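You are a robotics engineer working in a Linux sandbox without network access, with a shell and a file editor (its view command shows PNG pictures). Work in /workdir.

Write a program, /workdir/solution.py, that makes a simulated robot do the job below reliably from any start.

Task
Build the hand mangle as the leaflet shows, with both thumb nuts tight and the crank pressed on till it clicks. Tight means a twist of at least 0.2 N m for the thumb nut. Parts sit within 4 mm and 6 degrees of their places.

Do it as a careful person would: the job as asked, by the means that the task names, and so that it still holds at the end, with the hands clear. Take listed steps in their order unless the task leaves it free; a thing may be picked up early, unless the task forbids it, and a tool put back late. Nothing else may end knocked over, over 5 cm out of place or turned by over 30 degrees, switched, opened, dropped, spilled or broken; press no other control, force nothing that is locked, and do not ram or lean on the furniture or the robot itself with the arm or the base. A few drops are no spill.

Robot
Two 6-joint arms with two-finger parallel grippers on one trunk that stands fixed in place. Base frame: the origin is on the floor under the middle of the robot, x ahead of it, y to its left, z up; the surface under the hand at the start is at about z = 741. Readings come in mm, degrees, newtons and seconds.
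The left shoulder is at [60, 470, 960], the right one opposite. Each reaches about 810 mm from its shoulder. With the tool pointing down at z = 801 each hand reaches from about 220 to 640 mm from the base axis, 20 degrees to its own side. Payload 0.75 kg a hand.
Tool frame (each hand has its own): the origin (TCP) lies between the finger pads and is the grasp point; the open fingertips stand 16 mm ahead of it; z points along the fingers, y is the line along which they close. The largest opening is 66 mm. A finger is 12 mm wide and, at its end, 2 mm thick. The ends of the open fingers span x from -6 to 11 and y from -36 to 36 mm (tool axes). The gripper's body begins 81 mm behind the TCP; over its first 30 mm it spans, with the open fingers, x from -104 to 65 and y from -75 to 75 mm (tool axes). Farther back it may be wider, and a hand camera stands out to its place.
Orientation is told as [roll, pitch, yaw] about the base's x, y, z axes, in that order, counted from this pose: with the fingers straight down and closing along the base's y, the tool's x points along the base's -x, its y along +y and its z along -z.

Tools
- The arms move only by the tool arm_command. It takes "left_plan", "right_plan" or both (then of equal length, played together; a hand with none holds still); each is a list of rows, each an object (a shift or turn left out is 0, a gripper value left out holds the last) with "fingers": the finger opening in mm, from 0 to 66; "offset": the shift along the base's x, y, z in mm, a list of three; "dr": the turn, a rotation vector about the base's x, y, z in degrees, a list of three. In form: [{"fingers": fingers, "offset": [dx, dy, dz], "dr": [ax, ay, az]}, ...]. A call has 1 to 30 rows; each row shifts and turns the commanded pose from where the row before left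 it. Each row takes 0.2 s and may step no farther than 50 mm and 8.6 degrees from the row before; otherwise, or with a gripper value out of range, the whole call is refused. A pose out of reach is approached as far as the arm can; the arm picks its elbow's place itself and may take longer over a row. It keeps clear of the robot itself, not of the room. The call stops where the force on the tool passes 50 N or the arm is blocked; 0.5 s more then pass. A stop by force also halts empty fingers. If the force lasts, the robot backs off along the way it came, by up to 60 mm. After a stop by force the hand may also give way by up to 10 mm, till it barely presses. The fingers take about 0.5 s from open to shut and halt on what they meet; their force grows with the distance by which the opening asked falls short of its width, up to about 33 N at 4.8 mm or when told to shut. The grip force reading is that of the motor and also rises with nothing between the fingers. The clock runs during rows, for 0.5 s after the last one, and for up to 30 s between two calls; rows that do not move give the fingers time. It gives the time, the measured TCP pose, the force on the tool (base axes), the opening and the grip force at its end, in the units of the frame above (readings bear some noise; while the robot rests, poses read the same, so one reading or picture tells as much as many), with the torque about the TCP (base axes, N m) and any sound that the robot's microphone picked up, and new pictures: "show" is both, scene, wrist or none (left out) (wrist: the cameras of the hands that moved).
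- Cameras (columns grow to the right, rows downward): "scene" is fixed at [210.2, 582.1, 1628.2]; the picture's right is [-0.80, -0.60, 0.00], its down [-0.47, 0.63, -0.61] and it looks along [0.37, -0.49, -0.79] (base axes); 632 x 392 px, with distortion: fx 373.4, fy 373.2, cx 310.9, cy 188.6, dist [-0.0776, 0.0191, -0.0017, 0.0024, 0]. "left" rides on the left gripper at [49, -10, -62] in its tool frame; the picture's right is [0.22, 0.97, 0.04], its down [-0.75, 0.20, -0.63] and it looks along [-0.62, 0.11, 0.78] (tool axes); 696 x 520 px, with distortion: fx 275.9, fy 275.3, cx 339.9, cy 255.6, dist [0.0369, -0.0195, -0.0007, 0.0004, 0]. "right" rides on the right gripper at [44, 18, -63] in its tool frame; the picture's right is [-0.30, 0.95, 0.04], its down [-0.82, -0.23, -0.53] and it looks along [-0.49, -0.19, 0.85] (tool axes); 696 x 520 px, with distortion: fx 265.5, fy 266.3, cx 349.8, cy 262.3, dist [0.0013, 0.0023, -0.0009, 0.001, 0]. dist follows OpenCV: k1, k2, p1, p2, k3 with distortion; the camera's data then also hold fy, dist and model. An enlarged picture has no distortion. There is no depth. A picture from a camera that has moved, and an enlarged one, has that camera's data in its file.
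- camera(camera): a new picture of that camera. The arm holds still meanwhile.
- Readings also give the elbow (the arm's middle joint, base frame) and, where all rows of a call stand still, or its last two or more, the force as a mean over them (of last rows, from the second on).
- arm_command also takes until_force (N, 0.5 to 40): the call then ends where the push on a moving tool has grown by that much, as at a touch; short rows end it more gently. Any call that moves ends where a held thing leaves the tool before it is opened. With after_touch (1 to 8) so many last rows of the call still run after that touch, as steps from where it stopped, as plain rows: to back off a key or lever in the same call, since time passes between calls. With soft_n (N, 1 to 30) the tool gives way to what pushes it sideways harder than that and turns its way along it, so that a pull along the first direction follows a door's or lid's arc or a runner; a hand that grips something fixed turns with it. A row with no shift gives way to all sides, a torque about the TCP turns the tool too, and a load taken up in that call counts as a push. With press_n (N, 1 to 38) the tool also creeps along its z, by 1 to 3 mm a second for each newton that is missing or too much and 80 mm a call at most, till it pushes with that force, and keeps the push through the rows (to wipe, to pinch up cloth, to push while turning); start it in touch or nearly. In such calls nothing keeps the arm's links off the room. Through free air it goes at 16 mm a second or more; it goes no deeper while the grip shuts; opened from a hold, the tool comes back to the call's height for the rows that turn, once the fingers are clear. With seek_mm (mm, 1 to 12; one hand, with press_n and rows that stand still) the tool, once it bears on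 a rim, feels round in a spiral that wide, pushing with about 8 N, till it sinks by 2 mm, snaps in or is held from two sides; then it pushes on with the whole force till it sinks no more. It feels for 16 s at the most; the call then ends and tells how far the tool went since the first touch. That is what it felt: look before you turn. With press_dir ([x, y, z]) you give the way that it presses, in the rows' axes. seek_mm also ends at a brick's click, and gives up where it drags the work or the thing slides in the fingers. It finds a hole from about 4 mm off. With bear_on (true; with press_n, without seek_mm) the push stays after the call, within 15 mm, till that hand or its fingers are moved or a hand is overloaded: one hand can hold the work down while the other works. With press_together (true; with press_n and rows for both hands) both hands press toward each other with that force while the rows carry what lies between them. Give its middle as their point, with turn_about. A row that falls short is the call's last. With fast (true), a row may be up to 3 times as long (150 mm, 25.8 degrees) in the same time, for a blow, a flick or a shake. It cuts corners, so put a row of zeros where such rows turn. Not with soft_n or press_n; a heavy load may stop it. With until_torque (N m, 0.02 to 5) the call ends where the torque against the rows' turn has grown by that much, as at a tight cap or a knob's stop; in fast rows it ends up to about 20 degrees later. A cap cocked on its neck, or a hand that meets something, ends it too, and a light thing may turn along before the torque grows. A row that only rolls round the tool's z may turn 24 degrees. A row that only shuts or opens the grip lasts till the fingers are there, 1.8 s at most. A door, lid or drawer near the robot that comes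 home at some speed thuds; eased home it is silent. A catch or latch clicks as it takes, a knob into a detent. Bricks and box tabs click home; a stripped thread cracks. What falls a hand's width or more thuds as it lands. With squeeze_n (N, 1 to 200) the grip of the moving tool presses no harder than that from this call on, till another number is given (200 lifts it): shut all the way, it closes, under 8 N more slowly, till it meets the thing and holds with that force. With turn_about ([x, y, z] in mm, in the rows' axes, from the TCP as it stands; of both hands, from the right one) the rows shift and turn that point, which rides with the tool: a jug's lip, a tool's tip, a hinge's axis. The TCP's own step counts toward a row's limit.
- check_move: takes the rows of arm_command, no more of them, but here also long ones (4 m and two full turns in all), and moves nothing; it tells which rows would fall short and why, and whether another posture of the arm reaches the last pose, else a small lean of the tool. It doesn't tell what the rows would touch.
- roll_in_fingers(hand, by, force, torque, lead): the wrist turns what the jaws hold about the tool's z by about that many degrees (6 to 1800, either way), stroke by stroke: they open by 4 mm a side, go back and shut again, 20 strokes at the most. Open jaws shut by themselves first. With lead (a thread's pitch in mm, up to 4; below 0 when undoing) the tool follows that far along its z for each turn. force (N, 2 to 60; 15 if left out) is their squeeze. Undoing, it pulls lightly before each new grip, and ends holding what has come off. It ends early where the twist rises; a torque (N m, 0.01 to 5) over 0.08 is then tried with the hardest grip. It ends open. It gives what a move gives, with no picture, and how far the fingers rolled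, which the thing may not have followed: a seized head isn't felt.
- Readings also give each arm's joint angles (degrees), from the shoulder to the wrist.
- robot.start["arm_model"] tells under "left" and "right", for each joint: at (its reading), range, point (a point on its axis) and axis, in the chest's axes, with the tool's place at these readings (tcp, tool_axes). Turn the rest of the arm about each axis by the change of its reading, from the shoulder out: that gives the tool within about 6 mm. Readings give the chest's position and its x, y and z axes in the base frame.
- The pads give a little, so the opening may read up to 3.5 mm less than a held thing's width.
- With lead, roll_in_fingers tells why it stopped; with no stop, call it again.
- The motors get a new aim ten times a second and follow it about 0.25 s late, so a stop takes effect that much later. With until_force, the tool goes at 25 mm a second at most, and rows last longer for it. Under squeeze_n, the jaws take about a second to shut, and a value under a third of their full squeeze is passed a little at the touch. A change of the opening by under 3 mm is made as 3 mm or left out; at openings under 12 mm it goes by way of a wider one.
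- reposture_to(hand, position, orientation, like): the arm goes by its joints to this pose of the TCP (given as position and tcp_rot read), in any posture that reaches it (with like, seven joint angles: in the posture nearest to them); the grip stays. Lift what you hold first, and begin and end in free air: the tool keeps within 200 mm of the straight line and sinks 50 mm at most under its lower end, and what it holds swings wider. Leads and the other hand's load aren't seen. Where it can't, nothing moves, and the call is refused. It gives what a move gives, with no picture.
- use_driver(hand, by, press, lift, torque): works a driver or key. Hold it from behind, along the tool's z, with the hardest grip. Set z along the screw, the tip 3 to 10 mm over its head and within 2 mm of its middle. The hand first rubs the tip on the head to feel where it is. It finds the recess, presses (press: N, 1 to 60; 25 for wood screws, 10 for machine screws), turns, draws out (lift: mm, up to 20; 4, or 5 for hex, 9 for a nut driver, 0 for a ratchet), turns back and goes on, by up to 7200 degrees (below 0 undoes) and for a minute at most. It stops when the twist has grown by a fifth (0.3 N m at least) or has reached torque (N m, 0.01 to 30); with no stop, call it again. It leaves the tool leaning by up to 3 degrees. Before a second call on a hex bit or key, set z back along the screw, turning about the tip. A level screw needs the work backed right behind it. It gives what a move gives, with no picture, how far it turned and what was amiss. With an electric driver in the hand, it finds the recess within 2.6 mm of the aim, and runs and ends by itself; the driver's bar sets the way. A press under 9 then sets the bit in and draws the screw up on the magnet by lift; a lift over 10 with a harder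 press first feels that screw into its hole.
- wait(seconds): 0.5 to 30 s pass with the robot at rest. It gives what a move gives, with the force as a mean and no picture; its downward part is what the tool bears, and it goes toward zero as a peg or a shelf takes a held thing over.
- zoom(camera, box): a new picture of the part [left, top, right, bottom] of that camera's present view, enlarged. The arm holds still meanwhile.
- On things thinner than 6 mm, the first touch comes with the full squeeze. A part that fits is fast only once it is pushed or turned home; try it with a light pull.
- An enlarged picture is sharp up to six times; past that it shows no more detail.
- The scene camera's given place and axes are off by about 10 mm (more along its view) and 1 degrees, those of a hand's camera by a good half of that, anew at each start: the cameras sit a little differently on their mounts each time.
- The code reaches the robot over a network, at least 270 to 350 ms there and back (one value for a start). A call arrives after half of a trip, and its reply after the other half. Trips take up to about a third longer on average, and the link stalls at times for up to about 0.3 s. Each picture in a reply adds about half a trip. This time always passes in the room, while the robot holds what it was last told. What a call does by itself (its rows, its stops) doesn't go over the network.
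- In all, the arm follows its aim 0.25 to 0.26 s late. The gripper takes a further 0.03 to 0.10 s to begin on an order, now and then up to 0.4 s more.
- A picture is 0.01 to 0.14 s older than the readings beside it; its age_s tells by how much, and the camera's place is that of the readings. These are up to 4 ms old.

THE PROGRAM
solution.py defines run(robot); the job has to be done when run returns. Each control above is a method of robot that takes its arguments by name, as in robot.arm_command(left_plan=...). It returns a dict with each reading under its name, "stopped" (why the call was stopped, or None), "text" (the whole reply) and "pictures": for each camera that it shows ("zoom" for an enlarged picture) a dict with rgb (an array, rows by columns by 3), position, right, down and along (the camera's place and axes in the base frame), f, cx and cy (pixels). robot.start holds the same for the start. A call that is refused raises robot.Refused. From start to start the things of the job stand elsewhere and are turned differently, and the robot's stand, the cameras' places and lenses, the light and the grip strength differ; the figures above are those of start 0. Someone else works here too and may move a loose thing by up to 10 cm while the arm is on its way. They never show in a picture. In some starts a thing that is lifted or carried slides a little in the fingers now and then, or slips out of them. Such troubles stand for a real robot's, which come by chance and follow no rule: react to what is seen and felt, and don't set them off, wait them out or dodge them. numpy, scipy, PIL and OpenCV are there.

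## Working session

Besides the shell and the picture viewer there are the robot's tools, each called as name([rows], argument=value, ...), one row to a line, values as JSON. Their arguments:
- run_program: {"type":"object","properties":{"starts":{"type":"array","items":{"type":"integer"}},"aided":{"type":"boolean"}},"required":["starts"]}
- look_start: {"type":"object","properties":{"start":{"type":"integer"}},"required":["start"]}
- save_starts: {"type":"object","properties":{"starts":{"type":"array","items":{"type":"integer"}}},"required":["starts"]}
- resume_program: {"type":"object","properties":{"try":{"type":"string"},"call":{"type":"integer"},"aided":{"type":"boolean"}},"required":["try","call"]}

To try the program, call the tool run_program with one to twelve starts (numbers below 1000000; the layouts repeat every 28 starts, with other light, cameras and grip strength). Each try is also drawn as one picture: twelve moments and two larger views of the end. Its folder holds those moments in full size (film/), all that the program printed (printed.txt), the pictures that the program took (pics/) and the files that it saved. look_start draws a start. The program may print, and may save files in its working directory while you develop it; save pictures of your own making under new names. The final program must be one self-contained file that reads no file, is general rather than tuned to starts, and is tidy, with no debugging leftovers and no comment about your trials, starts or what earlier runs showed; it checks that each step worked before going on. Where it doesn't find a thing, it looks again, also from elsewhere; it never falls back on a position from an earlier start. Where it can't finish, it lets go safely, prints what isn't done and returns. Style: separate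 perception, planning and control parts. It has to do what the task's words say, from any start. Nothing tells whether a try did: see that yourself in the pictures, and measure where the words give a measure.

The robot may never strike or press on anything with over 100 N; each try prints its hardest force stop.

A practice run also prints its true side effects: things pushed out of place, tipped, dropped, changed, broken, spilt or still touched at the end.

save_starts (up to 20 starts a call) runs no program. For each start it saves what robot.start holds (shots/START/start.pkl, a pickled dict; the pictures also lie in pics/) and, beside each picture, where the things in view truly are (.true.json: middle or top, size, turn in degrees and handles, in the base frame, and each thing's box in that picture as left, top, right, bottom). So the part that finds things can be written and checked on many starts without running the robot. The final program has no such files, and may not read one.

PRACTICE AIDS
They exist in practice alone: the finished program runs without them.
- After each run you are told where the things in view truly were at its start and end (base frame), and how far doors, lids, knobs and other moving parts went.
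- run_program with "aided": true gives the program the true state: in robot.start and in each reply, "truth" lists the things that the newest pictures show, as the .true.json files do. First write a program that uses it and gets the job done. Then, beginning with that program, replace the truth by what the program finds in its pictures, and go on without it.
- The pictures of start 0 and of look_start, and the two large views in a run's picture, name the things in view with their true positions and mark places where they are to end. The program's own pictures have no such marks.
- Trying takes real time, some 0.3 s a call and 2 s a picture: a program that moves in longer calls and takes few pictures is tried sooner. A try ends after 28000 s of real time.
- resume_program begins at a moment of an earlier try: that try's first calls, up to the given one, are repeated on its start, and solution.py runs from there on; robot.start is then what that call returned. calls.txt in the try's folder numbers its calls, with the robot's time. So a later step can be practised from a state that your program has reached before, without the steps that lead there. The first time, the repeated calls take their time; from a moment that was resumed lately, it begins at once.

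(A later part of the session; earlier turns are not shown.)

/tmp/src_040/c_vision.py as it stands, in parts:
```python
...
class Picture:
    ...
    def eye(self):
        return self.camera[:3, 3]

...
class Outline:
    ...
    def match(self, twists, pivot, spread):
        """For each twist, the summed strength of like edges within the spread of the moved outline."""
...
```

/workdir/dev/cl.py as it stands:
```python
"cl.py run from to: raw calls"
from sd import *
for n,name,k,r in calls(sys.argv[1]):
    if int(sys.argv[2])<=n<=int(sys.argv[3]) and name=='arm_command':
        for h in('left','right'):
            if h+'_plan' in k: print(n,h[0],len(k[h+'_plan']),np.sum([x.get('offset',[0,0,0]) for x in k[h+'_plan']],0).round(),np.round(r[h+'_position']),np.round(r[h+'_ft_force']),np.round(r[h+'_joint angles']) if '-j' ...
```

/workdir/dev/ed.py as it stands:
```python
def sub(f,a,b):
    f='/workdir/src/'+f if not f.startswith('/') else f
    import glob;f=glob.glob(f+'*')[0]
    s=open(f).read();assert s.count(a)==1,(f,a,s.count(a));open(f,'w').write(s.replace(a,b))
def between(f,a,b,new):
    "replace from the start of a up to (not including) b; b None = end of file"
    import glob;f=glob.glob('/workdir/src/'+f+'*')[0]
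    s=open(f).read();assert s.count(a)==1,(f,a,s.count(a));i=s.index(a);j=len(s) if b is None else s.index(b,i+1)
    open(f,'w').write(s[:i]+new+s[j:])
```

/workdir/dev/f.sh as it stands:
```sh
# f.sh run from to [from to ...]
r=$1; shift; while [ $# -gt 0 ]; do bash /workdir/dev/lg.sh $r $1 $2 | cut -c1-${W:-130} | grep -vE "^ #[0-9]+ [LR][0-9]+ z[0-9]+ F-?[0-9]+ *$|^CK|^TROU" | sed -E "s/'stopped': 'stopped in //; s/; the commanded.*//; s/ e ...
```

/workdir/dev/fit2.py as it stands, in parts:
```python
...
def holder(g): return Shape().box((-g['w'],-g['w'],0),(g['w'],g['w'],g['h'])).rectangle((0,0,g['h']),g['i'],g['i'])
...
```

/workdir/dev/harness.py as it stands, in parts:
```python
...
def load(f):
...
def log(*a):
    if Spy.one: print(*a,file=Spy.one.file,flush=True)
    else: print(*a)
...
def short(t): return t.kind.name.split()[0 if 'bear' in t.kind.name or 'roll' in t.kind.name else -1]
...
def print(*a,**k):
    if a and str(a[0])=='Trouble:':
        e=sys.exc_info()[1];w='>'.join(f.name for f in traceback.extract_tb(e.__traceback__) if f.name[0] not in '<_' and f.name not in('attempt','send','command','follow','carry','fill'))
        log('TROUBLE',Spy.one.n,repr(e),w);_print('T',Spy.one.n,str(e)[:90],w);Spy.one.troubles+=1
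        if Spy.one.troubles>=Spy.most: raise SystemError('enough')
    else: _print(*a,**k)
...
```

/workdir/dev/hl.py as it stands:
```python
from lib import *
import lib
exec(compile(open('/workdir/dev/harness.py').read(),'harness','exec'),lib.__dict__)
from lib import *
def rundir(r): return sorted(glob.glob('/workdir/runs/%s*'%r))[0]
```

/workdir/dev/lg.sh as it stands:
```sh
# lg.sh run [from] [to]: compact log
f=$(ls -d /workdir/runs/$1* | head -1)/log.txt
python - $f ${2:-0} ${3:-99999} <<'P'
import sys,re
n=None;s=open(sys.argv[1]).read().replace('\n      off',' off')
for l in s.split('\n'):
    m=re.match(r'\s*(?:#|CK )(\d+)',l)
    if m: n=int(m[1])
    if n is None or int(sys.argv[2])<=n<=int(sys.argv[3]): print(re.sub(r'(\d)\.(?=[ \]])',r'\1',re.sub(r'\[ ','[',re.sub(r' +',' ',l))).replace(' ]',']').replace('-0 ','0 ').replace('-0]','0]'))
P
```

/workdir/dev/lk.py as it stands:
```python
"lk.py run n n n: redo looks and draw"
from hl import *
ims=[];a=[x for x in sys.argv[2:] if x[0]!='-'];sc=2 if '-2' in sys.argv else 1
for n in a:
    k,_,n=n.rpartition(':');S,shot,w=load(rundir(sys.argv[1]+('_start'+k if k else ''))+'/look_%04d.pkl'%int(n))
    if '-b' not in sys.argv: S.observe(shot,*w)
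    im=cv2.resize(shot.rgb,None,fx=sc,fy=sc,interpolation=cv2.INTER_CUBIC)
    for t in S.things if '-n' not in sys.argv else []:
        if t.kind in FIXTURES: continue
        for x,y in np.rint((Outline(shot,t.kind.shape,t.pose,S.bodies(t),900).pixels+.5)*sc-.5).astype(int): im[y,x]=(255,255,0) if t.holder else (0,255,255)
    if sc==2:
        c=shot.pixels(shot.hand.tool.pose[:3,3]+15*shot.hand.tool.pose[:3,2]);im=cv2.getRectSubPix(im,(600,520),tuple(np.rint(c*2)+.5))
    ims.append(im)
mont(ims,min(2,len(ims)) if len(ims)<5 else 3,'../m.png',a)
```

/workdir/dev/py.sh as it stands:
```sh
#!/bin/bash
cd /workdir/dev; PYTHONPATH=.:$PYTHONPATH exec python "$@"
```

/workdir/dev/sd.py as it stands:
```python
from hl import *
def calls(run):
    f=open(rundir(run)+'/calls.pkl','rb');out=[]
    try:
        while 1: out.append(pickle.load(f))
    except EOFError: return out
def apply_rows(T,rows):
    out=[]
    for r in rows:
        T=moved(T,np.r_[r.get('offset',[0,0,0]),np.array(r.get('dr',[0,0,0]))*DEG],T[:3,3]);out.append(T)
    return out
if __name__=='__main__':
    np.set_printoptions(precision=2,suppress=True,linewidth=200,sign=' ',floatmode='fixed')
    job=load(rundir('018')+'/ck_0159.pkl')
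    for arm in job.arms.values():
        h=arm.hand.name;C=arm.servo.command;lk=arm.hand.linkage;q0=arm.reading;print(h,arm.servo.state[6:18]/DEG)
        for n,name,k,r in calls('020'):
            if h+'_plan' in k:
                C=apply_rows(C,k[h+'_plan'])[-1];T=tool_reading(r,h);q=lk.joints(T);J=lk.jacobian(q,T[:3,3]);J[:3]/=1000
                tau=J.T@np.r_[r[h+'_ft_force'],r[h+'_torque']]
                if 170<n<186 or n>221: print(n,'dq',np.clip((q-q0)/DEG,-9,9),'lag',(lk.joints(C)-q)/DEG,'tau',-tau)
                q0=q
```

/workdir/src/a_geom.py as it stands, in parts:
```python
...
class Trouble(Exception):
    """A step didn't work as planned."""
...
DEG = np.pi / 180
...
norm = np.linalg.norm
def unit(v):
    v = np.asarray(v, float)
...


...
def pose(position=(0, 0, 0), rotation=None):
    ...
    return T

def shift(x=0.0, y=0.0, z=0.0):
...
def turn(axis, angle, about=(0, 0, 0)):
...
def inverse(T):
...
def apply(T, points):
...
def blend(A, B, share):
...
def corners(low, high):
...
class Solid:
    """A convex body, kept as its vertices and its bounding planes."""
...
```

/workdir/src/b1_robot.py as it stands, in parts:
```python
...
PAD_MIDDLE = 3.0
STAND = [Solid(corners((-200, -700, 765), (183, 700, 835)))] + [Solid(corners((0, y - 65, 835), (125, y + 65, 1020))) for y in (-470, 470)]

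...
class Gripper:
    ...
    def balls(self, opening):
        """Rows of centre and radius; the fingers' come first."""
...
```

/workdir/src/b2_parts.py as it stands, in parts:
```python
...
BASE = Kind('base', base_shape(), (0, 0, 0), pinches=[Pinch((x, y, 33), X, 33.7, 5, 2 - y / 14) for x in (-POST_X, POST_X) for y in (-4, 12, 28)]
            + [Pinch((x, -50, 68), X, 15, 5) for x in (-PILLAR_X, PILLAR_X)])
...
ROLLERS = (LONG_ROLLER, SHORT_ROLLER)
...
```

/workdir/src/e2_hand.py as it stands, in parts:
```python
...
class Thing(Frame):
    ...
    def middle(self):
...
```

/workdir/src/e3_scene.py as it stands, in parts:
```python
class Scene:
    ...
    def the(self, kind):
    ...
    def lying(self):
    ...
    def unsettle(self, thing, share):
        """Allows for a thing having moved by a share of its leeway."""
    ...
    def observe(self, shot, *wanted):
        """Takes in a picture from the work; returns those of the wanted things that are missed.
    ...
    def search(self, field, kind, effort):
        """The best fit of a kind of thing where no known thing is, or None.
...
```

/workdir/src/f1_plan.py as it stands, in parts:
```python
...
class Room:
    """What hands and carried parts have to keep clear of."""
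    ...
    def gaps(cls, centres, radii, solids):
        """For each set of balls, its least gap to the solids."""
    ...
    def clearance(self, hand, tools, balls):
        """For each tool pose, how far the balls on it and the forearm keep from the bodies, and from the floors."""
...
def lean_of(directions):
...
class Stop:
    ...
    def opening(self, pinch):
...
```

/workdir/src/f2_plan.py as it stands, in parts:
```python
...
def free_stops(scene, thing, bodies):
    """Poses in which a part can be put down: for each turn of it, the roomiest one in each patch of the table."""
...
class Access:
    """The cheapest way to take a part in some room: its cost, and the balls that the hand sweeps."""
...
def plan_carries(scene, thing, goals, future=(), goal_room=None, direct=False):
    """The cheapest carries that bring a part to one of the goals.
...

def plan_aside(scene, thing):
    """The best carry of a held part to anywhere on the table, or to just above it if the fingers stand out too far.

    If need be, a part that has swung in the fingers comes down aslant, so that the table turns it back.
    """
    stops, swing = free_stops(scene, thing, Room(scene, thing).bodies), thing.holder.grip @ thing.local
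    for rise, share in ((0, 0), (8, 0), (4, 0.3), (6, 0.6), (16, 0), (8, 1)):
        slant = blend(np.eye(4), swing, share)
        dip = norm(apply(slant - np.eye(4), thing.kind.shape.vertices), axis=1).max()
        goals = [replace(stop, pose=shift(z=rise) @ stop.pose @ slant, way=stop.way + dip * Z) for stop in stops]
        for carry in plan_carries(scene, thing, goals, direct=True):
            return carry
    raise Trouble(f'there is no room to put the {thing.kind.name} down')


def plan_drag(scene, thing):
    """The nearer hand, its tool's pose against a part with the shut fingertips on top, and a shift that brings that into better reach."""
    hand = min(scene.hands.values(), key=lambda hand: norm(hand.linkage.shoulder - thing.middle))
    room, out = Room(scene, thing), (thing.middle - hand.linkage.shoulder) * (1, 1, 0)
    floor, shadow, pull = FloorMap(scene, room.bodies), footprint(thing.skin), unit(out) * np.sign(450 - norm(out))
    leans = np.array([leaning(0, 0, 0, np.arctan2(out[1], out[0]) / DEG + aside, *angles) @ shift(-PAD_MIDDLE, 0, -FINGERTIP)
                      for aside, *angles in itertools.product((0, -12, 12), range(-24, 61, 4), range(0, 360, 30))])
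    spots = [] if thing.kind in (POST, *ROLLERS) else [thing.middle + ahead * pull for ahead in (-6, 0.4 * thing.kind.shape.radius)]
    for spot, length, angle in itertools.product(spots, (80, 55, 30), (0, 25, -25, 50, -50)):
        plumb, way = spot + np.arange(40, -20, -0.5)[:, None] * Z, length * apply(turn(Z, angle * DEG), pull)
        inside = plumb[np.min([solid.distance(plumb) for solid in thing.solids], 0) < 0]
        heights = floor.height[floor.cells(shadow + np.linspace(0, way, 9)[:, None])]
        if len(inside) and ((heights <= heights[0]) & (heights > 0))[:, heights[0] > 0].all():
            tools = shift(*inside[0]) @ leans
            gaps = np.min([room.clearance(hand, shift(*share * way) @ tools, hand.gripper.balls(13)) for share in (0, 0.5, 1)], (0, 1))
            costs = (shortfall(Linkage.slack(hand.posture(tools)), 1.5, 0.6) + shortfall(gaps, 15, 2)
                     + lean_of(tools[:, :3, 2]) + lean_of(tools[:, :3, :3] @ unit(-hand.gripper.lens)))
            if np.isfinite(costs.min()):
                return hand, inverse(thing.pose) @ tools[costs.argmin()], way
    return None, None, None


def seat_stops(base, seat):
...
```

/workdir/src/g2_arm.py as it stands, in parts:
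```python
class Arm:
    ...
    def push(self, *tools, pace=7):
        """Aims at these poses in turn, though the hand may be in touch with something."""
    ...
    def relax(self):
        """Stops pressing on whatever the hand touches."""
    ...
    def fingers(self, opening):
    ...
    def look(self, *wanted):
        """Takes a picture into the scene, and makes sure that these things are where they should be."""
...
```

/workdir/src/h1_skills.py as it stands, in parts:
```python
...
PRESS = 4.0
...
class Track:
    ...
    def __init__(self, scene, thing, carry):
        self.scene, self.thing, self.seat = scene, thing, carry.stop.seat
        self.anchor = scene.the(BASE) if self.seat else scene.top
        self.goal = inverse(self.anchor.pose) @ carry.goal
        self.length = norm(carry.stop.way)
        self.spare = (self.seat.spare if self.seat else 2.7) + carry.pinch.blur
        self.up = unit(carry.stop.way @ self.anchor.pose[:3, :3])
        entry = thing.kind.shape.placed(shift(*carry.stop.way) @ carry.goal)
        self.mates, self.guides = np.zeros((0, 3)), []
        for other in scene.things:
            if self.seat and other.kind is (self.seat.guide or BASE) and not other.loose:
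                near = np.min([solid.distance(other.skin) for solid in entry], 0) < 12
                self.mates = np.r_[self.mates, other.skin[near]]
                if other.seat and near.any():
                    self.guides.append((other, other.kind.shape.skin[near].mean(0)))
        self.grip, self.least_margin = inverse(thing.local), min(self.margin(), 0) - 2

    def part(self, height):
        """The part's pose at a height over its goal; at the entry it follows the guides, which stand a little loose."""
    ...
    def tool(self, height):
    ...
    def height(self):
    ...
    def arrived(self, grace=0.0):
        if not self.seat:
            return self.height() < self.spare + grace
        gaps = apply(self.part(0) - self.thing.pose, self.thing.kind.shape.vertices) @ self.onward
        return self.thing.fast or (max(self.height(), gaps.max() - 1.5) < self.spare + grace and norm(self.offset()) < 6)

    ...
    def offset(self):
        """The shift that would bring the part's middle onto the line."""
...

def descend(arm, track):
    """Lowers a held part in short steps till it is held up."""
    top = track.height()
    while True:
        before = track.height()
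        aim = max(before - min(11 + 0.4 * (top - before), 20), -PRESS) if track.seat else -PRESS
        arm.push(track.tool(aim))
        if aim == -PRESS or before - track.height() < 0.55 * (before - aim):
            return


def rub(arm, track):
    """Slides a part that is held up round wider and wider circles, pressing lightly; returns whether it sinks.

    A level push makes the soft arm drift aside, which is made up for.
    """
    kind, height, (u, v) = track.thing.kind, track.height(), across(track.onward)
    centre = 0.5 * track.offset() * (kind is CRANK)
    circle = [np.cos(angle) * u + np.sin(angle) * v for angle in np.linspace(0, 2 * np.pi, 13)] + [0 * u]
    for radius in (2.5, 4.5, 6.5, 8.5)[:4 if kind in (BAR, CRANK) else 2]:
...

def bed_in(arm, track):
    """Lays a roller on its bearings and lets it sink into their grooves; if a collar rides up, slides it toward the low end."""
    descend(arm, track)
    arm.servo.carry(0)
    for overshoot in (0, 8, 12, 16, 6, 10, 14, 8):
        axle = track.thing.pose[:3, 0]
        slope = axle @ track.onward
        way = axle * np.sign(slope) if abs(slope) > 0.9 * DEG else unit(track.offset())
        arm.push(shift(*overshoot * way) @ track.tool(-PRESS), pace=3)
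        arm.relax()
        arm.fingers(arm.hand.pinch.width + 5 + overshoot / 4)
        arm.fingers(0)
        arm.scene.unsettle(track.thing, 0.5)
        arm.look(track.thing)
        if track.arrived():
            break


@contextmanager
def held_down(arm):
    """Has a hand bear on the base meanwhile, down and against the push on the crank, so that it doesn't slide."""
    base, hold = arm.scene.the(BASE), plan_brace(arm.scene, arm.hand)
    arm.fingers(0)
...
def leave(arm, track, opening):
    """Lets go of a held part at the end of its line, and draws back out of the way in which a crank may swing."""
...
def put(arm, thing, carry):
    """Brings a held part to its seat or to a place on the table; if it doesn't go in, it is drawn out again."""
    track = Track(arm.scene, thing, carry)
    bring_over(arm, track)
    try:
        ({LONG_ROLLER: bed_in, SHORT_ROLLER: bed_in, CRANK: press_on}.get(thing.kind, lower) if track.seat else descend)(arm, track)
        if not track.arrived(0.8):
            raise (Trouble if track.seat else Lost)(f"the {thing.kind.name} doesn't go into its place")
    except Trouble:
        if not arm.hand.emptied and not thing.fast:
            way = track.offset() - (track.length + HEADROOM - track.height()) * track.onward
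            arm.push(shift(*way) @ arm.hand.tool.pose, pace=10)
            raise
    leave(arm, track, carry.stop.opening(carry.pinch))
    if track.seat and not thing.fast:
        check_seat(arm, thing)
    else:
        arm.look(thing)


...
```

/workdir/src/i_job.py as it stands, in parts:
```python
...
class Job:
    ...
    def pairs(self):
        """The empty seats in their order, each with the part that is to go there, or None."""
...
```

```bash
cd /workdir/dev; cat > /tmp/t1.py <<'EOF'
from hl import *
lib.log=lambda *a:None
for run,n in (('060_start100',1075),('055_start72',1090),('053_start18',190),('053_start18',205)):
    cks=[f for f in sorted(glob.glob(rundir(run)+'/ck_*.pkl')) if int(f[-8:-4])<=n]
    for x,z in ((183,835),(191,840),(195,842)):
        job=load(cks[-1]);S=job.scene
        lib.STAND[0]=Solid(corners((-200,-700,765),(x,700,z)))
        t=min(S.lying(),key=lambda t:t.middle[0]);t.failed_grips=[]
        seat=[s for s,th in job.pairs() if th is t][0]
        cs=plan_carries(S,t,seat_stops(S.the(BASE).pose,seat))
        d=plan_drag(S,t)
        print(run,x,short(t),t.middle,'access %.1f'%Access(S,t,Room(S,*S.lying())).cost,[(c.hand.name,c.pinch.point,np.array(c.source.skew)/DEG) for c in cs],d[2])
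EOF
./py.sh /tmp/t1.py | cut -c1-230
```

```text
060_start100 183 crank [ 237.8 -381.6  752.1] access 9.0 [('right', (18, 0, -28), array([ 0., 12.]))] None
060_start100 191 crank [ 237.8 -381.6  752.1] access 9.2 [('right', (18, 0, -28), array([ 0., 12.]))] None
060_start100 195 crank [ 237.8 -381.6  752.1] access 9.2 [('right', (47, 0, -57.5), array([0., 0.])), ('right', (18, 0, -28), array([0., 0.]))] None
055_start72 183 crank [ 238.3 -381.4  751.9] access 8.7 [('right', (18, 0, -28), array([ 0., 12.]))] None
055_start72 191 crank [ 238.3 -381.4  751.9] access 9.2 [('right', (18, 0, -28), array([ 0., 12.]))] None
055_start72 195 crank [ 238.3 -381.4  751.9] access 9.2 [('right', (47, 0, -57.5), array([0., 0.])), ('right', (18, 0, -28), array([0., 0.]))] None
053_start18 183 red [271.5  56.9 766.7] access 0.1 [('left', (0, -36, 34), array([0., 0.]))] [-36.4  71.2   0. ]
053_start18 191 red [271.5  56.9 766.7] access 0.1 [('left', (0, -36, 34), array([0., 0.]))] [-36.4  71.2   0. ]
053_start18 195 red [271.5  56.9 766.7] access 0.1 [('left', (0, -36, 34), array([0., 0.]))] [-36.4  71.2   0. ]
053_start18 183 beech [241.5 144.  761.6] access 0.7 [('left', (0, -36, 23), array([0., 0.]))] [ 24.3 -17.6   0. ]
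053_start18 191 beech [241.5 144.  761.6] access 4.8 [('left', (0, -28, 23), array([  0., -12.]))] [ 24.3 -17.6   0. ]
053_start18 195 beech [241.5 144.  761.6] access 6.4 [('left', (0, -28, 23), array([  0., -12.]))] [ 24.3 -17.6   0. ]
```

```bash
cd /workdir/dev; cat > /tmp/e1.py <<'EOF'
from ed import *
sub('b1','(183, 700, 835)','(189, 700, 838)')
EOF
./py.sh /tmp/e1.py; W=170 bash f.sh 060_start91 219 236; cat > /tmp/t1.py <<'EOF'
from hl import *
S,shot,wanted=load(rundir('060_start91')+'/look_0232.pkl')
t=wanted[0];print(inverse(t.local)[:3]);print(S.observe(shot,*wanted));print(inverse(t.local)[:3], t.holder.pinch.point)
try: c=plan_aside(S,t);print(c.goal)
except Trouble as e: print(e)
job=load(rundir('060_start91')+'/ck_0236.pkl')
seat=[s for s,th in job.pairs() if th and th.holder][0]
print([(c.hand.name,c.pinch.point,c.stop.seat is not None,c.stop.giver) for c in plan_carries(S,t,seat_stops(S.the(BASE).pose,seat))])
EOF
./py.sh /tmp/t1.py | cut -c1-230; grep -n "^POST = " -A4 ../src/b2_parts.py
```

```text
 #219 base 77/491 | post 85/230 d0.9,0.4 
 seated [-0.1 -0.6 -0.3 0.1 -0.1 0.4]
PICK post right pinch (0, 0, 160) skew [0 0] lean 15/14 from [617.7 -253.8 753.3] to [463.6 -57.6 759.1] seat t480
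 #222 post 81/136 d0.8,0.1 
 #223 R3 z951 F3 off 0.7,0.1,1.0
 #224 post 80/168 
 #225 R5 z920 F2 off -0.3,0.1,-1.0
 #226 R1 z920 F1 w13.1 
 #227 R4 z921 F-2 off 0.8,-0.9,1.4
 #228 R2 z933 F-5 off -0.4,-0.9,1.1
 #229 R2 z942 F-2 off -0.6,-1.1,-3.0
 #230 R2 z954 F-4 off -0.3,-1.3,-0.2
 #231 R2 z966 F-4 off -0.2,-1.5,0.1
 #232 post* 48>69/174 
 #233 post* 45>68/164 
 #234 post* 45>68/163 
 #235 post* 45>66/167 


[[  1.   -0.    0.3  -5.5]
 [ -0.   -1.    0.   -0. ]
 [  0.3  -0.   -1.  165.2]]
  #0 post* 44>66/170 d20.0,12.1 
[]
[[  0.9   0.    0.5  -5.5]
 [ -0.   -1.    0.    1.5]
 [  0.5  -0.   -0.9 176.5]] (0, 0, 160)
[[  -0.     0.5   -0.9  748.4]
 [  -0.    -0.9   -0.5 -413.3]
 [  -1.    -0.    -0.   770.3]
 [   0.     0.     0.     1. ]]
[('right', (0, 0, 160), True, None)]
255:POST = Kind('square post', post_shape(), (-0.2, 0.38, -0.14), 0.1, (-Z, X), repeats(Z, 4),
256-            [Pinch((0, 0, z), X, 14, 8, cost) for z, cost in ((160, 0.5), (130, 0.2), (100, 0))] + [Pinch((0, 0, 110), X, 14, 3, 2)],
257-            waist=(0, 0, 130))
258-BEECH = bearing_kind('beech bearing', 33, (33,), (0.05, 0.46, -0.27))
259-RED = bearing_kind('red bearing', 44, (0, 44), (-0.55, 1.02, -0.07))
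```

```bash
cd /workdir/dev; bash lg.sh 060_start98 660 668 | cut -c1-150;  bash lg.sh 060_start98 685 691 | cut -c1-150; python cl.py 060_start98 686 690 2>&1 | cut -c1-220
```

```text
 #660 R4 z809 F-5 off -0.1,0.2,0.9
 #661 washer* 63>64/132 d1.8,3.0 
PUT washer right pinch (0, 0, 2) skew [0 0] lean 1/3 from [378.6 -284.2 795.2] to [328 -70 748.7] table t1219
 #662 R30 z920 F-1 
 #663 R8 z793 F1 
 #664 base 94/164 d1.6,0.0 | washer* 85/131 d0.8,0.2 | nut 61/129 d1.5,0.6
 #665 R5 z766 F23 off 0.1,-0.2,7.7
 arrived False h 3.7 [0.1 -0.2 3.7 -0.1 -0.1 0.3]
 #666 R4 z792 F-5 off 0.3,1.4,0.1
TROUBLE 666 Lost("the washer doesn't go into its place") put
 #667 base 94/166 | washer* 85/130 | nut 62/128
CK 667 survey
 #668 R23 z1099 F2 
 #685 R14 z791 F3 
 #686 washer* 80/131 
 #687 R5 z765 F28 off -0.1,-1.0,7.6
 arrived False h 3.6 [-0.1 -1 3.6 0.2 0 0.2]
 #688 R4 z791 F-6 off 1.0,-0.9,-0.6
TROUBLE 688 Lost("the washer doesn't go into its place") put
 #689 R8 z791 F-4 
 #690 R5 z766 F7 {'stopped': 'stopped in row 5 (right hand): the force on the tool passed its limit at 63 N (the readings are from after the stop); th
TROUBLE 690 Lost('stopped in row 5 (right hand): the force on the tool passed its limit at 63 N (the readings are from after the stop); the commanded 
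 #691 washer* 74/129 | nut 60/121 d1.4,0.4
CK 691 survey
687 r 5 [  7.   5. -31.] [ 281. -159.  765.] [-11. -14.  28.]  
688 r 4 [ 2.  1. 44.] [ 283. -160.  791.] [-1. -0. -6.]  
689 r 8 [   9. -312.   -9.] [ 296. -465.  791.] [ 5.  0. -4.]  
690 r 5 [ -5.   3. -37.] [ 293. -464.  766.] [-2.  1.  7.]  
```

```bash
cd /workdir/dev; cat > /tmp/e1.py <<'EOF'
from ed import *
sub('h1','''-PRESS) if track.seat else -PRESS
        arm.push(track.tool(aim))
        if aim == -PRESS or before - track.height() < 0.55 * (before - aim):
            return
''','''-PRESS)
        arm.push(track.tool(aim))
        if aim == -PRESS or before - track.height() < 0.55 * (before - aim):
            return


def set_down(arm, track):
    """Lowers a held part till it touches the table, or the fingers do if they stand out."""
    hand = arm.hand
    dip = max(-Room(arm.scene).clearance(hand, track.tool(0)[None], hand.gripper.balls(hand.opening))[1][0], 0)
    track.spare += dip
    arm.push(track.tool(dip - 3))
''')
sub('h1','''.get(thing.kind, lower) if track.seat else descend)''','''.get(thing.kind, lower) if track.seat else set_down)''')
sub('h1','''    descend(arm, track)
    leave(arm, track, carry.stop.opening(carry.pinch))
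''','''    set_down(arm, track)
    leave(arm, track, carry.stop.opening(carry.pinch))
''')
sub('h1','''if self.seat else 2.7)''','''if self.seat else 3.2)''')
between('f2','def plan_aside','def plan_drag','''def plan_aside(scene, thing):
    """The best carry of a held part to anywhere on the table, or to just above it if the fingers stand out too far.

    If need be, a part that has swung in the fingers comes down aslant, so that the table turns it back, or on one end.
    """
    stops, shape = free_stops(scene, thing, Room(scene, thing).bodies), thing.kind.shape

    def raised(stop, rise, share):
        slant = blend(np.eye(4), thing.holder.grip @ thing.local, share)
        dip = norm(apply(slant - np.eye(4), shape.vertices), axis=1).max()
        return replace(stop, pose=shift(z=rise) @ stop.pose @ slant, way=stop.way + dip * Z)

    def tipped(stop, angle, axis):
        T = turn(axis, angle * DEG, apply(stop.pose, shape.middle)) @ stop.pose
        return replace(stop, pose=shift(z=apply(stop.pose, shape.vertices)[:, 2].min() - apply(T, shape.vertices)[:, 2].min()) @ T)

    ways = [(raised, *how) for how in ((0, 0), (8, 0), (4, 0.3), (6, 0.6), (16, 0), (8, 1))]
    for change, *how in ways + list(itertools.product([tipped], (15, -15, 30, -30, 50, -50), (X, Y))):
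        for carry in plan_carries(scene, thing, [change(stop, *how) for stop in stops], direct=True):
            return carry
    raise Trouble(f'there is no room to put the {thing.kind.name} down')


''')
EOF
./py.sh /tmp/e1.py; cat > /tmp/t1.py <<'EOF'
from hl import *
job=load(rundir('060_start91')+'/ck_0236.pkl');S=job.scene;t=S.hands['right'].held
t0=time.time();c=plan_aside(S,t);print(c.goal,time.time()-t0, lean_of((c.goal@c.grip)[:3,2])/DEG)
EOF
./py.sh /tmp/t1.py | cut -c1-230;  bash lg.sh 060_start101 455 519 | grep -E "arrived|roller|short|w[0-9]|off" | cut -c1-130 | sed -E 's/ e\([-0-9,]*\)//' | head -70
```

```text
[[  -0.    -0.9   -0.5  474.7]
 [   0.3   -0.5    0.8 -347.6]
 [  -1.    -0.1    0.2  760.3]
 [   0.     0.     0.     1. ]] 5.244236707687378 62.323452138674185
 #456 base 70/354 d0.8,0.2 | short* 86/329 
 #458 base 79>80/270 d1.5,0.2 | short* 78/329 | post 81/53 d1.8,0.1 | long 78/84 | red 82/75 d0.7,1.4
 #459 L2 z892 F-3 off -1.9,-0.6,-0.3
 #460 L3 z880 F0 off 0.5,-1.6,3.0
 #461 L2 z877 F10 off 1.7,-2.4,8.1 r0.9
 #462 L4 z877 F12 off 1.6,-2.1,8.1 r1.0
 #464 L1 z880 F-4 w49.5 
 #465 L1 z880 F0 w43.5 
 #466 base 77/275 d0.9,0.1 | short* 73>76/289 d2.1,1.7 | post 82/68 | long 76/82 | pan 72/173 | red 68/102 d1.5,0.5
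 arrived False h 6.4 [1 -0.6 6.4 0.4 0.3 1.4]
 #467 L4 z880 F3 off -4.9,-5.7,10.4 r1.4
 #469 L1 z880 F-4 w51.3 
 #470 L1 z881 F0 w43.2 
 #471 base 77/273 | short* 78>77/299 d2.9,0.8 | post 79/77 d1.2,0.1 | long 78/82 | pan 76/172 | red 72/62
 arrived False h 4.8 [-1.6 0.5 4.8 -0.3 -1 -0.4]
 #472 L5 z879 F0 off 0.4,-4.3,6.8 r1.6
 #474 L1 z879 F-2 w52.4 
 #475 L1 z880 F-1 w43.5 
 #476 base 74/273 | short* 79/311 d1.0,1.6 | long 64/93 | pan 73/172 | red 77/73
 arrived False h 3.1 [-7.6 -0.2 3.1 0.5 0.2 -0.4]
 #477 L9 z880 F7 off 2.4,4.1,6.5
 #479 L1 z879 F-1 w53.4 
 #480 L1 z879 F1 w43.5 
 #481 base 70/247 d2.4,0.2 | short* 77>78/317 d0.8,0.6 | post 57/84 d2.6,0.2 | long 80/82 d1.4,0.2 | pan 55/175 | red 46/108
 arrived False h 3.2 [10 3.4 3.1 -0.3 0 0.1]
 #482 L7 z880 F0 off 2.6,-3.8,7.2 r1.6
 #484 L1 z883 F-2 w50.4 
 #485 L1 z883 F1 w43.5 
 #486 base 62/271 d1.0,0.1 | short* 76/291 d3.6,1.6 | post 73/99 d2.1,0.3 | long 61/86 | pan 70/172 | red 57/95 d1.5,0.1
 arrived False h 2.2 [-0.8 0.2 2.2 0.4 -0.1 -0.2]
 #487 L4 z883 F7 off 4.1,3.6,5.9
 #489 L1 z887 F-1 w51.3 
 #490 L1 z887 F1 w43.2 
 #491 base 62/250 | short* 78>79/264 d3.2,4.6 | post 71/113 d1.0,0.1 | red 51/135 d1.3,0.3
 arrived False h 5.8 [10 -1.5 5.3 0.3 3.2 3.5]
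 #492 L5 z886 F7 off -0.2,0.2,10.7 r1.6
 #494 L1 z891 F-2 w52.2 
 #495 L1 z891 F0 w41.9 
 #496 base 51/208 d1.1,0.1 | short* 77/259 d5.9,3.4 | post 64/145 d1.4,0.2 | long 83/53 | red 56/128
 arrived False h 5.3 [14.1 1.1 4.7 -1.1 2.3 1.9]
 #497 L3 z890 F3 off 1.6,-4.2,9.2 r1.5
 #499 L1 z891 F-3 w50.8 
 #500 L1 z891 F1 w41.4 
 #501 base 59/228 d2.3,0.3 | short* 77/249 d2.2,4.2 | post 75/192 d2.1,0.2 | long 89/62 | red 57/119
 arrived False h 3.9 [11.3 0.4 3.4 -0.4 2.2 1.6]
 arrived False h 3.9 [11.3 0.4 3.4 -0.4 2.2 1.6]
 #502 L3 z902 F-8 off -3.4,-2.8,-11.5 r1.3
TROUBLE 502 Trouble("the short axle roller doesn't go into its place") put
 #503 base 58/241 d1.1,0.2 | short* 71>81/260 d2.7,7.3 | long 70/82
CK 503 short
PUT short left pinch (0, 0, 0) skew [0 0] lean 23/15 from [392.4 -18.2 882.9] to [395.6 -15.7 868.6] seat t930
 #504 base 55>63/258 d5.5,0.1 | short* 80/275 | long 74/83
 #506 base 90/105 d2.3,0.1 | short* 82/298 d0.9,6.8 
 #507 L3 z895 F-7 off -0.8,-2.5,-2.8
 #508 L2 z891 F3 off 0.2,-2.9,6.0 r0.9
 #509 L1 z891 F2 off 0.2,-2.9,6.0 r0.9
 #511 L1 z897 F-2 w49.2 
 #512 L1 z898 F0 w36.1 
 #513 base 88/102 d1.6,0.1 | short* 87/253 d6.6,1.6 | post 75/130 d1.3,0.4 | red 85/85 d0.8,0.3
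 arrived False h 3.7 [3.1 -2 3.8 -0.1 -0.5 -0.6]
 #514 L3 z898 F3 off -3.6,-9.1,8.0 r1.6
 #517 L1 z907 F-2 w48.8 
 #518 L6 z968 F-4 off -0.4,1.2,2.9
 #519 base 79/274 d1.1,0.1 | short 83/272 d2.2,0.2 
```

```bash
cd /workdir/dev; grep -n "^def roller_shape" -A14 ../src/b2_parts.py; grep -n "^def bearing_shape" -A22 ../src/b2_parts.py;  sed -n '/^class Seat/,$p' ../src/b2_parts.py
```

```text
67:def roller_shape(right_end):
68-    shape = Shape().rod((-84.5, 0, 0), (84.5, 0, 0), 22, sides=0.6)
69-    for side, end in ((-1, 134), (1, right_end)):
70-        shape.rod((side * 84.5, 0, 0), (side * 100, 0, 0), 9)
71-        shape.rod((side * 100, 0, 0), (side * (end - 1), 0, 0), 6, sides=1.5, ends=(0.5, 1.5))
72-    return shape
73-
74-
75-def spring_shape():
76-    shape = Shape().rod((0, 0, 1), (0, 0, 27), 14, sides=0.7)
77-    return shape.circle((0, 0, 27.5), Z, 11.5).circle((0, 0, 0.5), Z, 11.5).block((-1, -1, 0), (1, 1, 28))
78-
79-
80-def bar_shape():
81-    shape = Shape().box((-135, -14, 0), (135, 14, 14))
49:def bearing_shape(height, grooves):
50-    """The origin is under the square hole; grooves names the faces that have one by their heights."""
51-    shape, groove, radius = Shape(), AXLE_Y - POST_Y, GROOVE
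52-    shape.block((-15, -46, 0), (15, groove - radius, height)).block((-15, groove + radius, 0), (15, 18, height))
53-    shape.block((-15, -46, radius * (0 in grooves)), (15, 18, height - radius * (height in grooves)))
54-    for z, inward in ((0, 1), (height, -1)):
55-        shape.rectangle((0, 0, z), 7.75, 7.75, 2)
56-        spans = [(-46, groove - radius), (groove + radius, 18)] if z in grooves else [(-46, 18)]
57-        for near, far in spans:
58-            shape.rectangle((0, (near + far) / 2, z), 15, (far - near) / 2)
59-        for x in (-15, 15):
60-            arc = [(x, groove + radius * np.cos(a), z + inward * radius * np.sin(a)) for a in np.linspace(0, np.pi, 9)]
61-            shape.path(arc, z in grooves)
62-    for x, y in itertools.product((-15, 15), (-46, 18)):
63-        shape.path([(x, y, 0), (x, y, height)])
64-    return shape
65-
66-
67-def roller_shape(right_end):
68-    shape = Shape().rod((-84.5, 0, 0), (84.5, 0, 0), 22, sides=0.6)
69-    for side, end in ((-1, 134), (1, right_end)):
70-        shape.rod((side * 84.5, 0, 0), (side * 100, 0, 0), 9)
71-        shape.rod((side * 100, 0, 0), (side * (end - 1), 0, 0), 6, sides=1.5, ends=(0.5, 1.5))
class Seat:
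    """Where a part goes on the base, and the shift that would take it just clear of there.

    guide is the kind of part that it meets first. entries are the poses, against its place, in which it can be let go,
    and spare is how far short of them will do.
    """
    kind: Kind
    place: np.ndarray
    way: np.ndarray
    guide: Kind = None
    entries: tuple = (np.eye(4),)
    spare: float = 2.0


def leaflet_steps():
    """The seats of each step, in the leaflet's order."""
    def pair(kind, z, *entry):
        return [Seat(kind, shift(x, POST_Y, z), (POST_TOP + 1 - z) * Z, POST, *entry) for x in (-POST_X, POST_X)]

    def roller(kind, z, bearing):
        return [Seat(kind, shift(0, AXLE_Y, z), 9 * Z, bearing)]

    pan = Seat(PAN, shift(0, AXLE_Y, 12), 5 * Z, spare=1.3)
    posts = [Seat(POST, shift(x, POST_Y, 12), 32 * Z, spare=3) for x in (-POST_X, POST_X)]
    bar = Seat(BAR, shift(0, POST_Y, 172.5), (POST_TOP - 171) * Z, POST)
    crank = Seat(CRANK, shift(149.5, AXLE_Y, 77.3), 13 * X, LONG_ROLLER, [turn(X, angle * DEG) for angle in range(-150, 181, 30)], 5)
    shelf = Seat(SHELF, shift(0, -50, 84), 13 * Z, None, [shift(z=4) @ turn(X, 12 * DEG)])
    return [[pan], posts, pair(BEECH, 44.5), roller(LONG_ROLLER, 77.3, BEECH), pair(RED, 77.5), roller(SHORT_ROLLER, 121.3, RED),
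            pair(BLACK, 121.5), pair(SPRING, 144.5, [shift(z=2)], 6), [bar], pair(WASHER, 186.5, [shift(z=3)], 6),
            pair(NUT, 190.5, [shift(z=7)], 3.5), [crank], [shelf]]
```

```bash
cd /workdir/runs; cat > /tmp/b.py <<'EOF'
import glob,re
for f in sorted(glob.glob('059*/log.txt')+glob.glob('060*/log.txt')):
    cur=None;out=[]
    for l in open(f):
        if re.match(r'(PUT|PICK|CK|TROUBLE)',l):
            if cur and cur[1]: out.append(cur)
            cur=[l.split()[1][0].upper(),[]] if re.match(r'PUT (long|short).* seat',l) else None
        elif cur and 'arrived' in l:
            v=[float(x) for x in re.search(r'\[(.*)\]',l).group(1).split()]
            s='%s%.1f/x%.0f/t%.1f'%('+' if 'True' in l else '',float(l.split()[3]),v[0],v[4])
            if not cur[1] or cur[1][-1]!=s: cur[1].append(s)
        elif cur and 'seated' in l:
            v=[float(x) for x in re.search(r'\[(.*)\]',l).group(1).split()];cur[1].append('S%.1f/x%.0f'%(v[2],v[0]))
    print(f[9:12],' || '.join(c[0]+' '+' '.join(c[1]) for c in out))
EOF
python /tmp/b.py | cut -c1-260
```

```text
20/ L +0.8/x3/t0.5 S-0.7/x1 || S +0.8/x1/t0.0 S0.1/x0
21/ L +-1.4/x-1/t0.6 S-0.0/x0 || S +-0.6/x0/t0.6 S0.3/x0
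22/ 
23/ L +0.2/x-2/t-0.1 S-1.5/x0 || S +0.8/x-0/t-0.0 S0.5/x1
24/ L +0.6/x4/t-0.0 S-1.0/x2 || S +0.7/x1/t0.2 S0.4/x0
25/ L 2.8/x4/t-0.8 +0.6/x2/t0.4 S-0.6/x-1 || S 4.5/x8/t-1.0 3.5/x8/t-0.8 3.3/x2/t-0.8 +1.2/x-3/t0.1 S0.3/x-3
26/ L +0.4/x4/t0.4 S-0.3/x1 || S 1.3/x-3/t1.1 +-1.0/x-2/t0.2 S-0.4/x-2
27/ L +0.2/x3/t0.0 S-0.5/x2 || S +0.5/x3/t0.3 S-0.0/x0
43/ L 3.7/x3/t-0.8 3.7/x-1/t-0.8 4.4/x13/t-1.0 +1.3/x-4/t0.1 S0.4/x-1 || S 4.1/x3/t-0.8 4.4/x-0/t-0.8 4.2/x3/t-0.8 2.2/x-6/t0.1 || S 4.6/x4/t-0.6 2.5/x-4/t0.4 2.5/x2/t0.5 2.5/x-6/t0.2 || S 2.6/x6/t-1.0 3.1/x0/t-0.8 3.5/x1/t-0.7 +1.0/x-4/t0.2 S0.1/x-2
45/ L +0.7/x0/t0.0 S-0.6/x2 || S 3.1/x2/t-0.8 +0.2/x-5/t0.1 S0.0/x-3
46/ L +0.6/x3/t0.1 S1.2/x1 || S +0.6/x2/t0.4 S1.8/x1
47/ L +0.5/x3/t0.0 S-0.7/x2 || S +1.0/x2/t-0.1 S-0.3/x1
100 L 3.7/x3/t-1.4 +1.2/x3/t0.1 S0.1/x1 || S +0.5/x3/t1.0 S0.5/x1
101 L +0.7/x0/t0.0 S0.5/x1 || S 6.4/x1/t0.3 4.8/x-2/t-1.0 3.1/x-8/t0.2 3.2/x10/t-0.0 2.2/x-1/t-0.1 5.8/x10/t3.2 5.3/x14/t2.3 3.9/x11/t2.2 || S 3.7/x3/t-0.5 S1.3/x1
104 L +0.6/x2/t-0.1 S-1.0/x0 || S +1.0/x6/t0.5 S0.3/x0
105 L 2.4/x-1/t1.4 2.5/x0/t1.3 +0.4/x2/t0.1 S0.0/x0 || S 2.8/x-1/t1.1 3.0/x-0/t1.2 2.9/x0/t1.1 +0.4/x3/t0.2 S-0.2/x2
106 L +0.8/x1/t0.3 S-0.6/x-1 || S +0.4/x1/t0.4 S-1.7/x-2
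107 L +0.3/x4/t0.2 S0.5/x3 || S +-0.5/x3/t-0.1 S0.6/x3
109 L +1.2/x2/t-0.3 S-0.5/x1 || S +1.0/x2/t-0.0 S-0.7/x0
111 
91/ 
95/ L +0.3/x1/t0.4 S-0.5/x-0 || S 2.6/x5/t-0.4 +0.5/x0/t0.7 S-2.5/x-2
98/ L 4.2/x2/t-0.9 4.4/x-1/t-0.9 +1.3/x1/t0.3 S1.0/x1 || S +-0.7/x2/t0.6 S-1.0/x-1
99/ L +0.6/x1/t0.0 S0.6/x1 || S +1.0/x2/t0.0 S0.4/x1
```

```bash
cd /workdir/dev; grep -c set_down ../src/h1_skills.py; cat > /tmp/e1.py <<'EOF'
from ed import *
between('h1','def bed_in','@contextmanager','''def bed_in(arm, track):
    """Lays a roller on its bearings and lets it sink into their grooves; if a collar rides up, slides it toward the low end."""
    descend(arm, track)
    arm.servo.carry(0)
    for overshoot in (0, 8, 12, 15, 10, 16):
        axle = track.thing.pose[:3, 0]
        slope = axle @ track.onward
        way = axle * np.sign(slope) if abs(slope) > 0.45 * DEG else unit(track.offset())
        arm.push(shift(*overshoot * way) @ track.tool(-PRESS), pace=3)
        arm.relax()
        arm.fingers(arm.hand.pinch.width + 5 + overshoot / 4)
        rise = (arm.hand.tool.pose - track.part(2) @ track.grip)[2, 3]
        if rise > 3:
            arm.push(shift(z=-rise) @ arm.aim)
        arm.fingers(0)
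        arm.scene.unsettle(track.thing, 0.5)
        arm.look(track.thing)
        if track.arrived():
            break


''')
sub('h1','''        return self.thing.fast or (max(''','''        if self.thing.kind in ROLLERS:
            return gaps.max() < 3.8
        return self.thing.fast or (max(''')
EOF
./py.sh /tmp/e1.py; bash lg.sh 060_start105 566 720 | grep -E "arrived|miss|bar\*|PUT|PICK|seated" | cut -c1-120 | sed -E 's/ e\([-0-9,]*\)//; s/\| (black|short|long|red|pan)[^|]*//g' | head -64
```

```text
3
 #568 base 73/182 | bar* 96/308 d1.6,1.7 
PUT bar left pinch (25, 0, 7) skew [0 0] lean 45/45 from [513.8 330.7 778.1] to [490.9 53.2 915.1] seat t1025
 #571 base 94/83 d1.2,0.1 | bar* 93/314 d1.1,2.1 | post 80/107 d0.8,0.2
 #573 bar* 94/307 
 #575 base 79>83/75 | bar* 92/307 
 #577 base 68/103 | bar* 90/308 
 miss 1.6 h 3.8 0.9,0.5,-0.0
 #580 base 69/102 | bar* 92/308 d0.5,1.2 
 arrived False h 33.0 [1.2 2.1 33.1 0.8 -0.3 0.1]
 #582 base 73/100 | bar* 90/308 
 arrived False h 33.5 [0.3 0.6 33.5 0.7 -0.4 -0.4]
 #584 base 69/100 | bar* 90/311 d1.4,0.7 
 arrived False h 34.0 [1.2 1.7 34.1 0.7 0.2 -0.4]
 #586 base 74/100 | bar* 89/313 
 arrived False h 32.0 [-0.9 1.3 32 0.1 -0.7 0]
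 #588 base 76/106 | bar* 90/313 
 arrived False h 27.6 [-0.6 0.5 27.6 -0.3 0.1 -0.1]
 #591 base 77/127 | bar* 90/309 d0.6,1.1 
 arrived False h 13.6 [0.2 0.3 13.6 0.8 -0.2 -0.1]
 #593 base 80/112 | bar* 92/311 
 arrived False h 13.6 [-0.6 3.1 13.6 0.3 -0.2 0]
 #595 base 77/113 | bar* 92/312 
 arrived False h 13.5 [-0.7 2.8 13.5 0.2 -0.2 -0.1]
 #597 base 77/116 | bar* 92/312 
 arrived False h 12.4 [-2.6 3.5 12.4 0.2 0.2 0.2]
 #599 base 77/117 | bar* 92/309 
 arrived False h 12.5 [-1.9 3.1 12.5 0.3 0.2 0.2]
 #601 base 79/102 | bar* 91/310 
 miss 0.4 h -17.9 -0.0,-0.1,-0.0
 #603 base 77/116 | bar* 91/311 d0.3,0.8 
 arrived False h 13.2 [0.4 1.7 13.2 0.6 -0.2 -0.3]
 #605 base 76/118 | bar* 92/310 
 arrived False h 13.4 [-0.1 2.5 13.4 0.5 -0.2 -0.1]
 #607 base 74/114 | bar* 93/311 
 arrived False h 11.5 [-2.4 1.5 11.5 -0.1 0.1 0.2]
 #609 base 74/130 | bar* 92/310 
 arrived False h 12.1 [-2 1.9 12.1 0.5 -0.1 0.1]
 #611 base 73/122 | bar* 87/311 
 arrived False h 12.1 [-2.1 -0.4 12.1 0 -0.2 0.1]
 #613 base 82/95 | bar* 91/311 
 miss 1.2 h -16.8 -0.5,1.0,-0.0
 #615 base 76/99 | bar* 91/311 
 arrived False h 13.3 [-0.5 0.8 13.3 0.1 -0.1 -0.2]
 #617 base 74/108 | bar* 93/310 
 arrived False h 13.6 [-0.3 1.9 13.6 0.3 -0.3 -0.1]
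 #619 base 73/128 | bar* 92/310 
 arrived False h 13.4 [0.1 3.8 13.4 0.3 0 -0.1]
 #621 base 75/105 | bar* 92/311 
 arrived False h 13.0 [-2 2.4 13 0.1 0 -0.1]
 #623 base 75/114 | bar* 89/310 
 arrived False h 11.9 [-2.2 0.5 11.9 -0.2 -0.2 0]
 arrived False h 11.9 [-2.2 0.5 11.9 -0.2 -0.2 0]
 #625 base 76/62 | bar* 92/311 
PUT bar left pinch (25, 0, 7) skew [0 0] lean 50/50 from [491 54.6 974.3] to [490.7 52.9 915] seat t1130
 #626 base 75>82/72 | bar* 92/311 
 #628 base 97/60 | bar* 95/311 
 #630 base 84/72 | bar* 89/311 
 #632 base 76/80 | bar* 90/311 
 miss 1.9 h 2.4 0.8,0.4,0.0
 #636 base 81/137 | bar* 87/312 d0.7,1.3 
 arrived False h 13.2 [0.5 1.5 13.2 1.1 -0.4 -0.3]
 #638 base 82/116 | bar* 91/310 
 arrived False h 13.5 [0.2 2.3 13.5 0.6 0 0.2]
 #640 base 76/104 | bar* 91/310 
```

```bash
cd /workdir/runs; sed -e "s/PUT (long|short).\* seat/PUT bar.* seat/; s/'%s%.1f\/x%.0f\/t%.1f'%('+' if 'True' in l else '',float(l.split()\[3\]),v\[0\],v\[4\])/'%s%.0f(%.1f)'%('+' if 'True' in l else '',float(l.split()[3]),v[4])/; s/glob.glob('059\*/glob.glob('05[3-9]*/" /tmp/b.py > /tmp/b2.py; python /tmp/b2.py | awk 'NF>5' | cut -c1-520; python /tmp/b2.py | awk 'NF>2' | wc -l;  cd ../dev; bash lg.sh 060_start105 671 712 | grep -E "PUT|PICK" | cut -c1-140; python lk.py 060 105:591 105:607 105:640 105:700 2>&1 | tail -1; sleep 1; ls ../m.png
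```

```text
29/ B 24(-4.6) 23(-4.5) 17(-0.6) 6(-2.4) || B 4(-2.3) 4(-3.2) 3(-2.0) 2(-1.3) +-2(-0.5) S-1.7/x0
32/ B 33(-0.4) 31(0.9) 26(1.1) 14(-0.3) 13(-0.0) 7(0.5) +-0(-0.4) S1.2/x3
33/ B 11(-0.7) 6(0.6) +-3(-0.0) S-2.0/x-0
34/ B 32(-1.3) 32(-0.8) 34(-1.3) 26(0.5) 14(-0.5) 7(0.4) +-0(-0.2) S-2.8/x-1
36/ B 2(-1.2) 2(-1.4) 3(-0.9) 2(-1.2) 2(-1.3) 2(-1.4) 2(-1.2) +1(-0.9) S-1.2/x2
37/ B 13(0.1) 6(0.6) +-0(-0.3) S-1.4/x-1
38/ B 6(-2.1) 7(-1.7) 2(-0.6) +-0(-0.1) S-1.4/x-0
40/ B 7(2.5) 6(2.1) 3(0.3) +-1(-0.2) S-1.8/x0
72/ B 14(-0.5) 14(-0.2) 8(0.1) +-1(-0.5) S-0.7/x2
20/ B 33(-0.7) 33(-0.3) 27(0.4) 13(-0.5) 13(-0.3) 9(0.6) +-0(-0.3)
21/ B 13(-0.5) 13(-0.2) 7(0.2) +-1(-0.4) S-1.4/x1
24/ B 2(-1.4) 3(-1.3) 3(-1.2) 4(-1.6) 5(-1.3) 6(-0.8) 3(-1.2) 2(-0.0) +1(-0.4) S1.3/x1
26/ B 33(0.0) 29(0.1) 13(-0.2) 13(0.2) 7(0.1) +0(-0.4) S-0.5/x-0
27/ B 14(-0.3) 13(-0.4) 7(0.3) +-1(-0.4) S-1.0/x2
43/ B 7(1.4) 7(1.3) 6(1.0) +-1(0.2) +-1(-0.2) S0.2/x2
47/ B 11(-0.5) 11(-0.3) 4(0.8) +-2(0.3) S-1.8/x2
100 B 14(-0.7) 13(-0.4) 10(0.3) +-0(-0.4) S-1.5/x-3
101 B 14(-0.5) 7(0.8) +-0(0.0) S-2.6/x1
105 B 33(-0.3) 34(-0.4) 34(0.2) 32(-0.7) 28(0.1) 14(-0.2) 12(0.2) 13(-0.2) 12(0.1) 12(-0.1) 12(-0.2) 13(-0.1) 14(-0.3) 13(-0.0) 12(-0.2) || B 13(-0.4) 14(-0.0) 14(-0.1) 13(-0.0) 13(-0.7) 14(-0.2) 14(-0.1) 13(-0.2) 13(0.1) 14(-0.1) 13(-0.0) 12(-0.3) || B +-2(-0.2) S0.8/x4
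107 B 6(2.5) 5(1.9) +1(-0.0) +-1(-0.4) S-0.6/x1
109 B 6(-2.4) +1(-0.3) +-0(-0.3) S-1.5/x-1
95/ B 13(-0.1) 12(0.2) 6(0.7) +-1(-0.0) S-1.2/x1
98/ B 3(-1.1) 2(1.4) 2(1.0) +1(0.7) 3(-0.3) 3(0.3) 3(-0.6) +2(-0.5) +1(0.4) S-1.9/x0
99/ B 32(-0.1) 30(0.9) 23(4.0) 23(4.1) 21(3.4) 13(-0.1) 13(-0.0) 22(-0.6) 24(-0.3) 22(-0.4) 16(-0.5) 14(-0.4) 14(-0.2) 14(-0.1) 13(-0.1) 12(-1.2) 24(-4.8) || B 33(-0.6) 30(-0.4) 14(-0.3) 14(-0.1) 11(0.6) 5(0.6) 3(0.6) 3(0.8) +0(-0.2) S-0.1/x0
38
FileNotFoundError: [Errno 2] No such file or directory: '/workdir/runs/060_start105/look_0700.pkl'ls: cannot access '../m.png': No such file or directory
```

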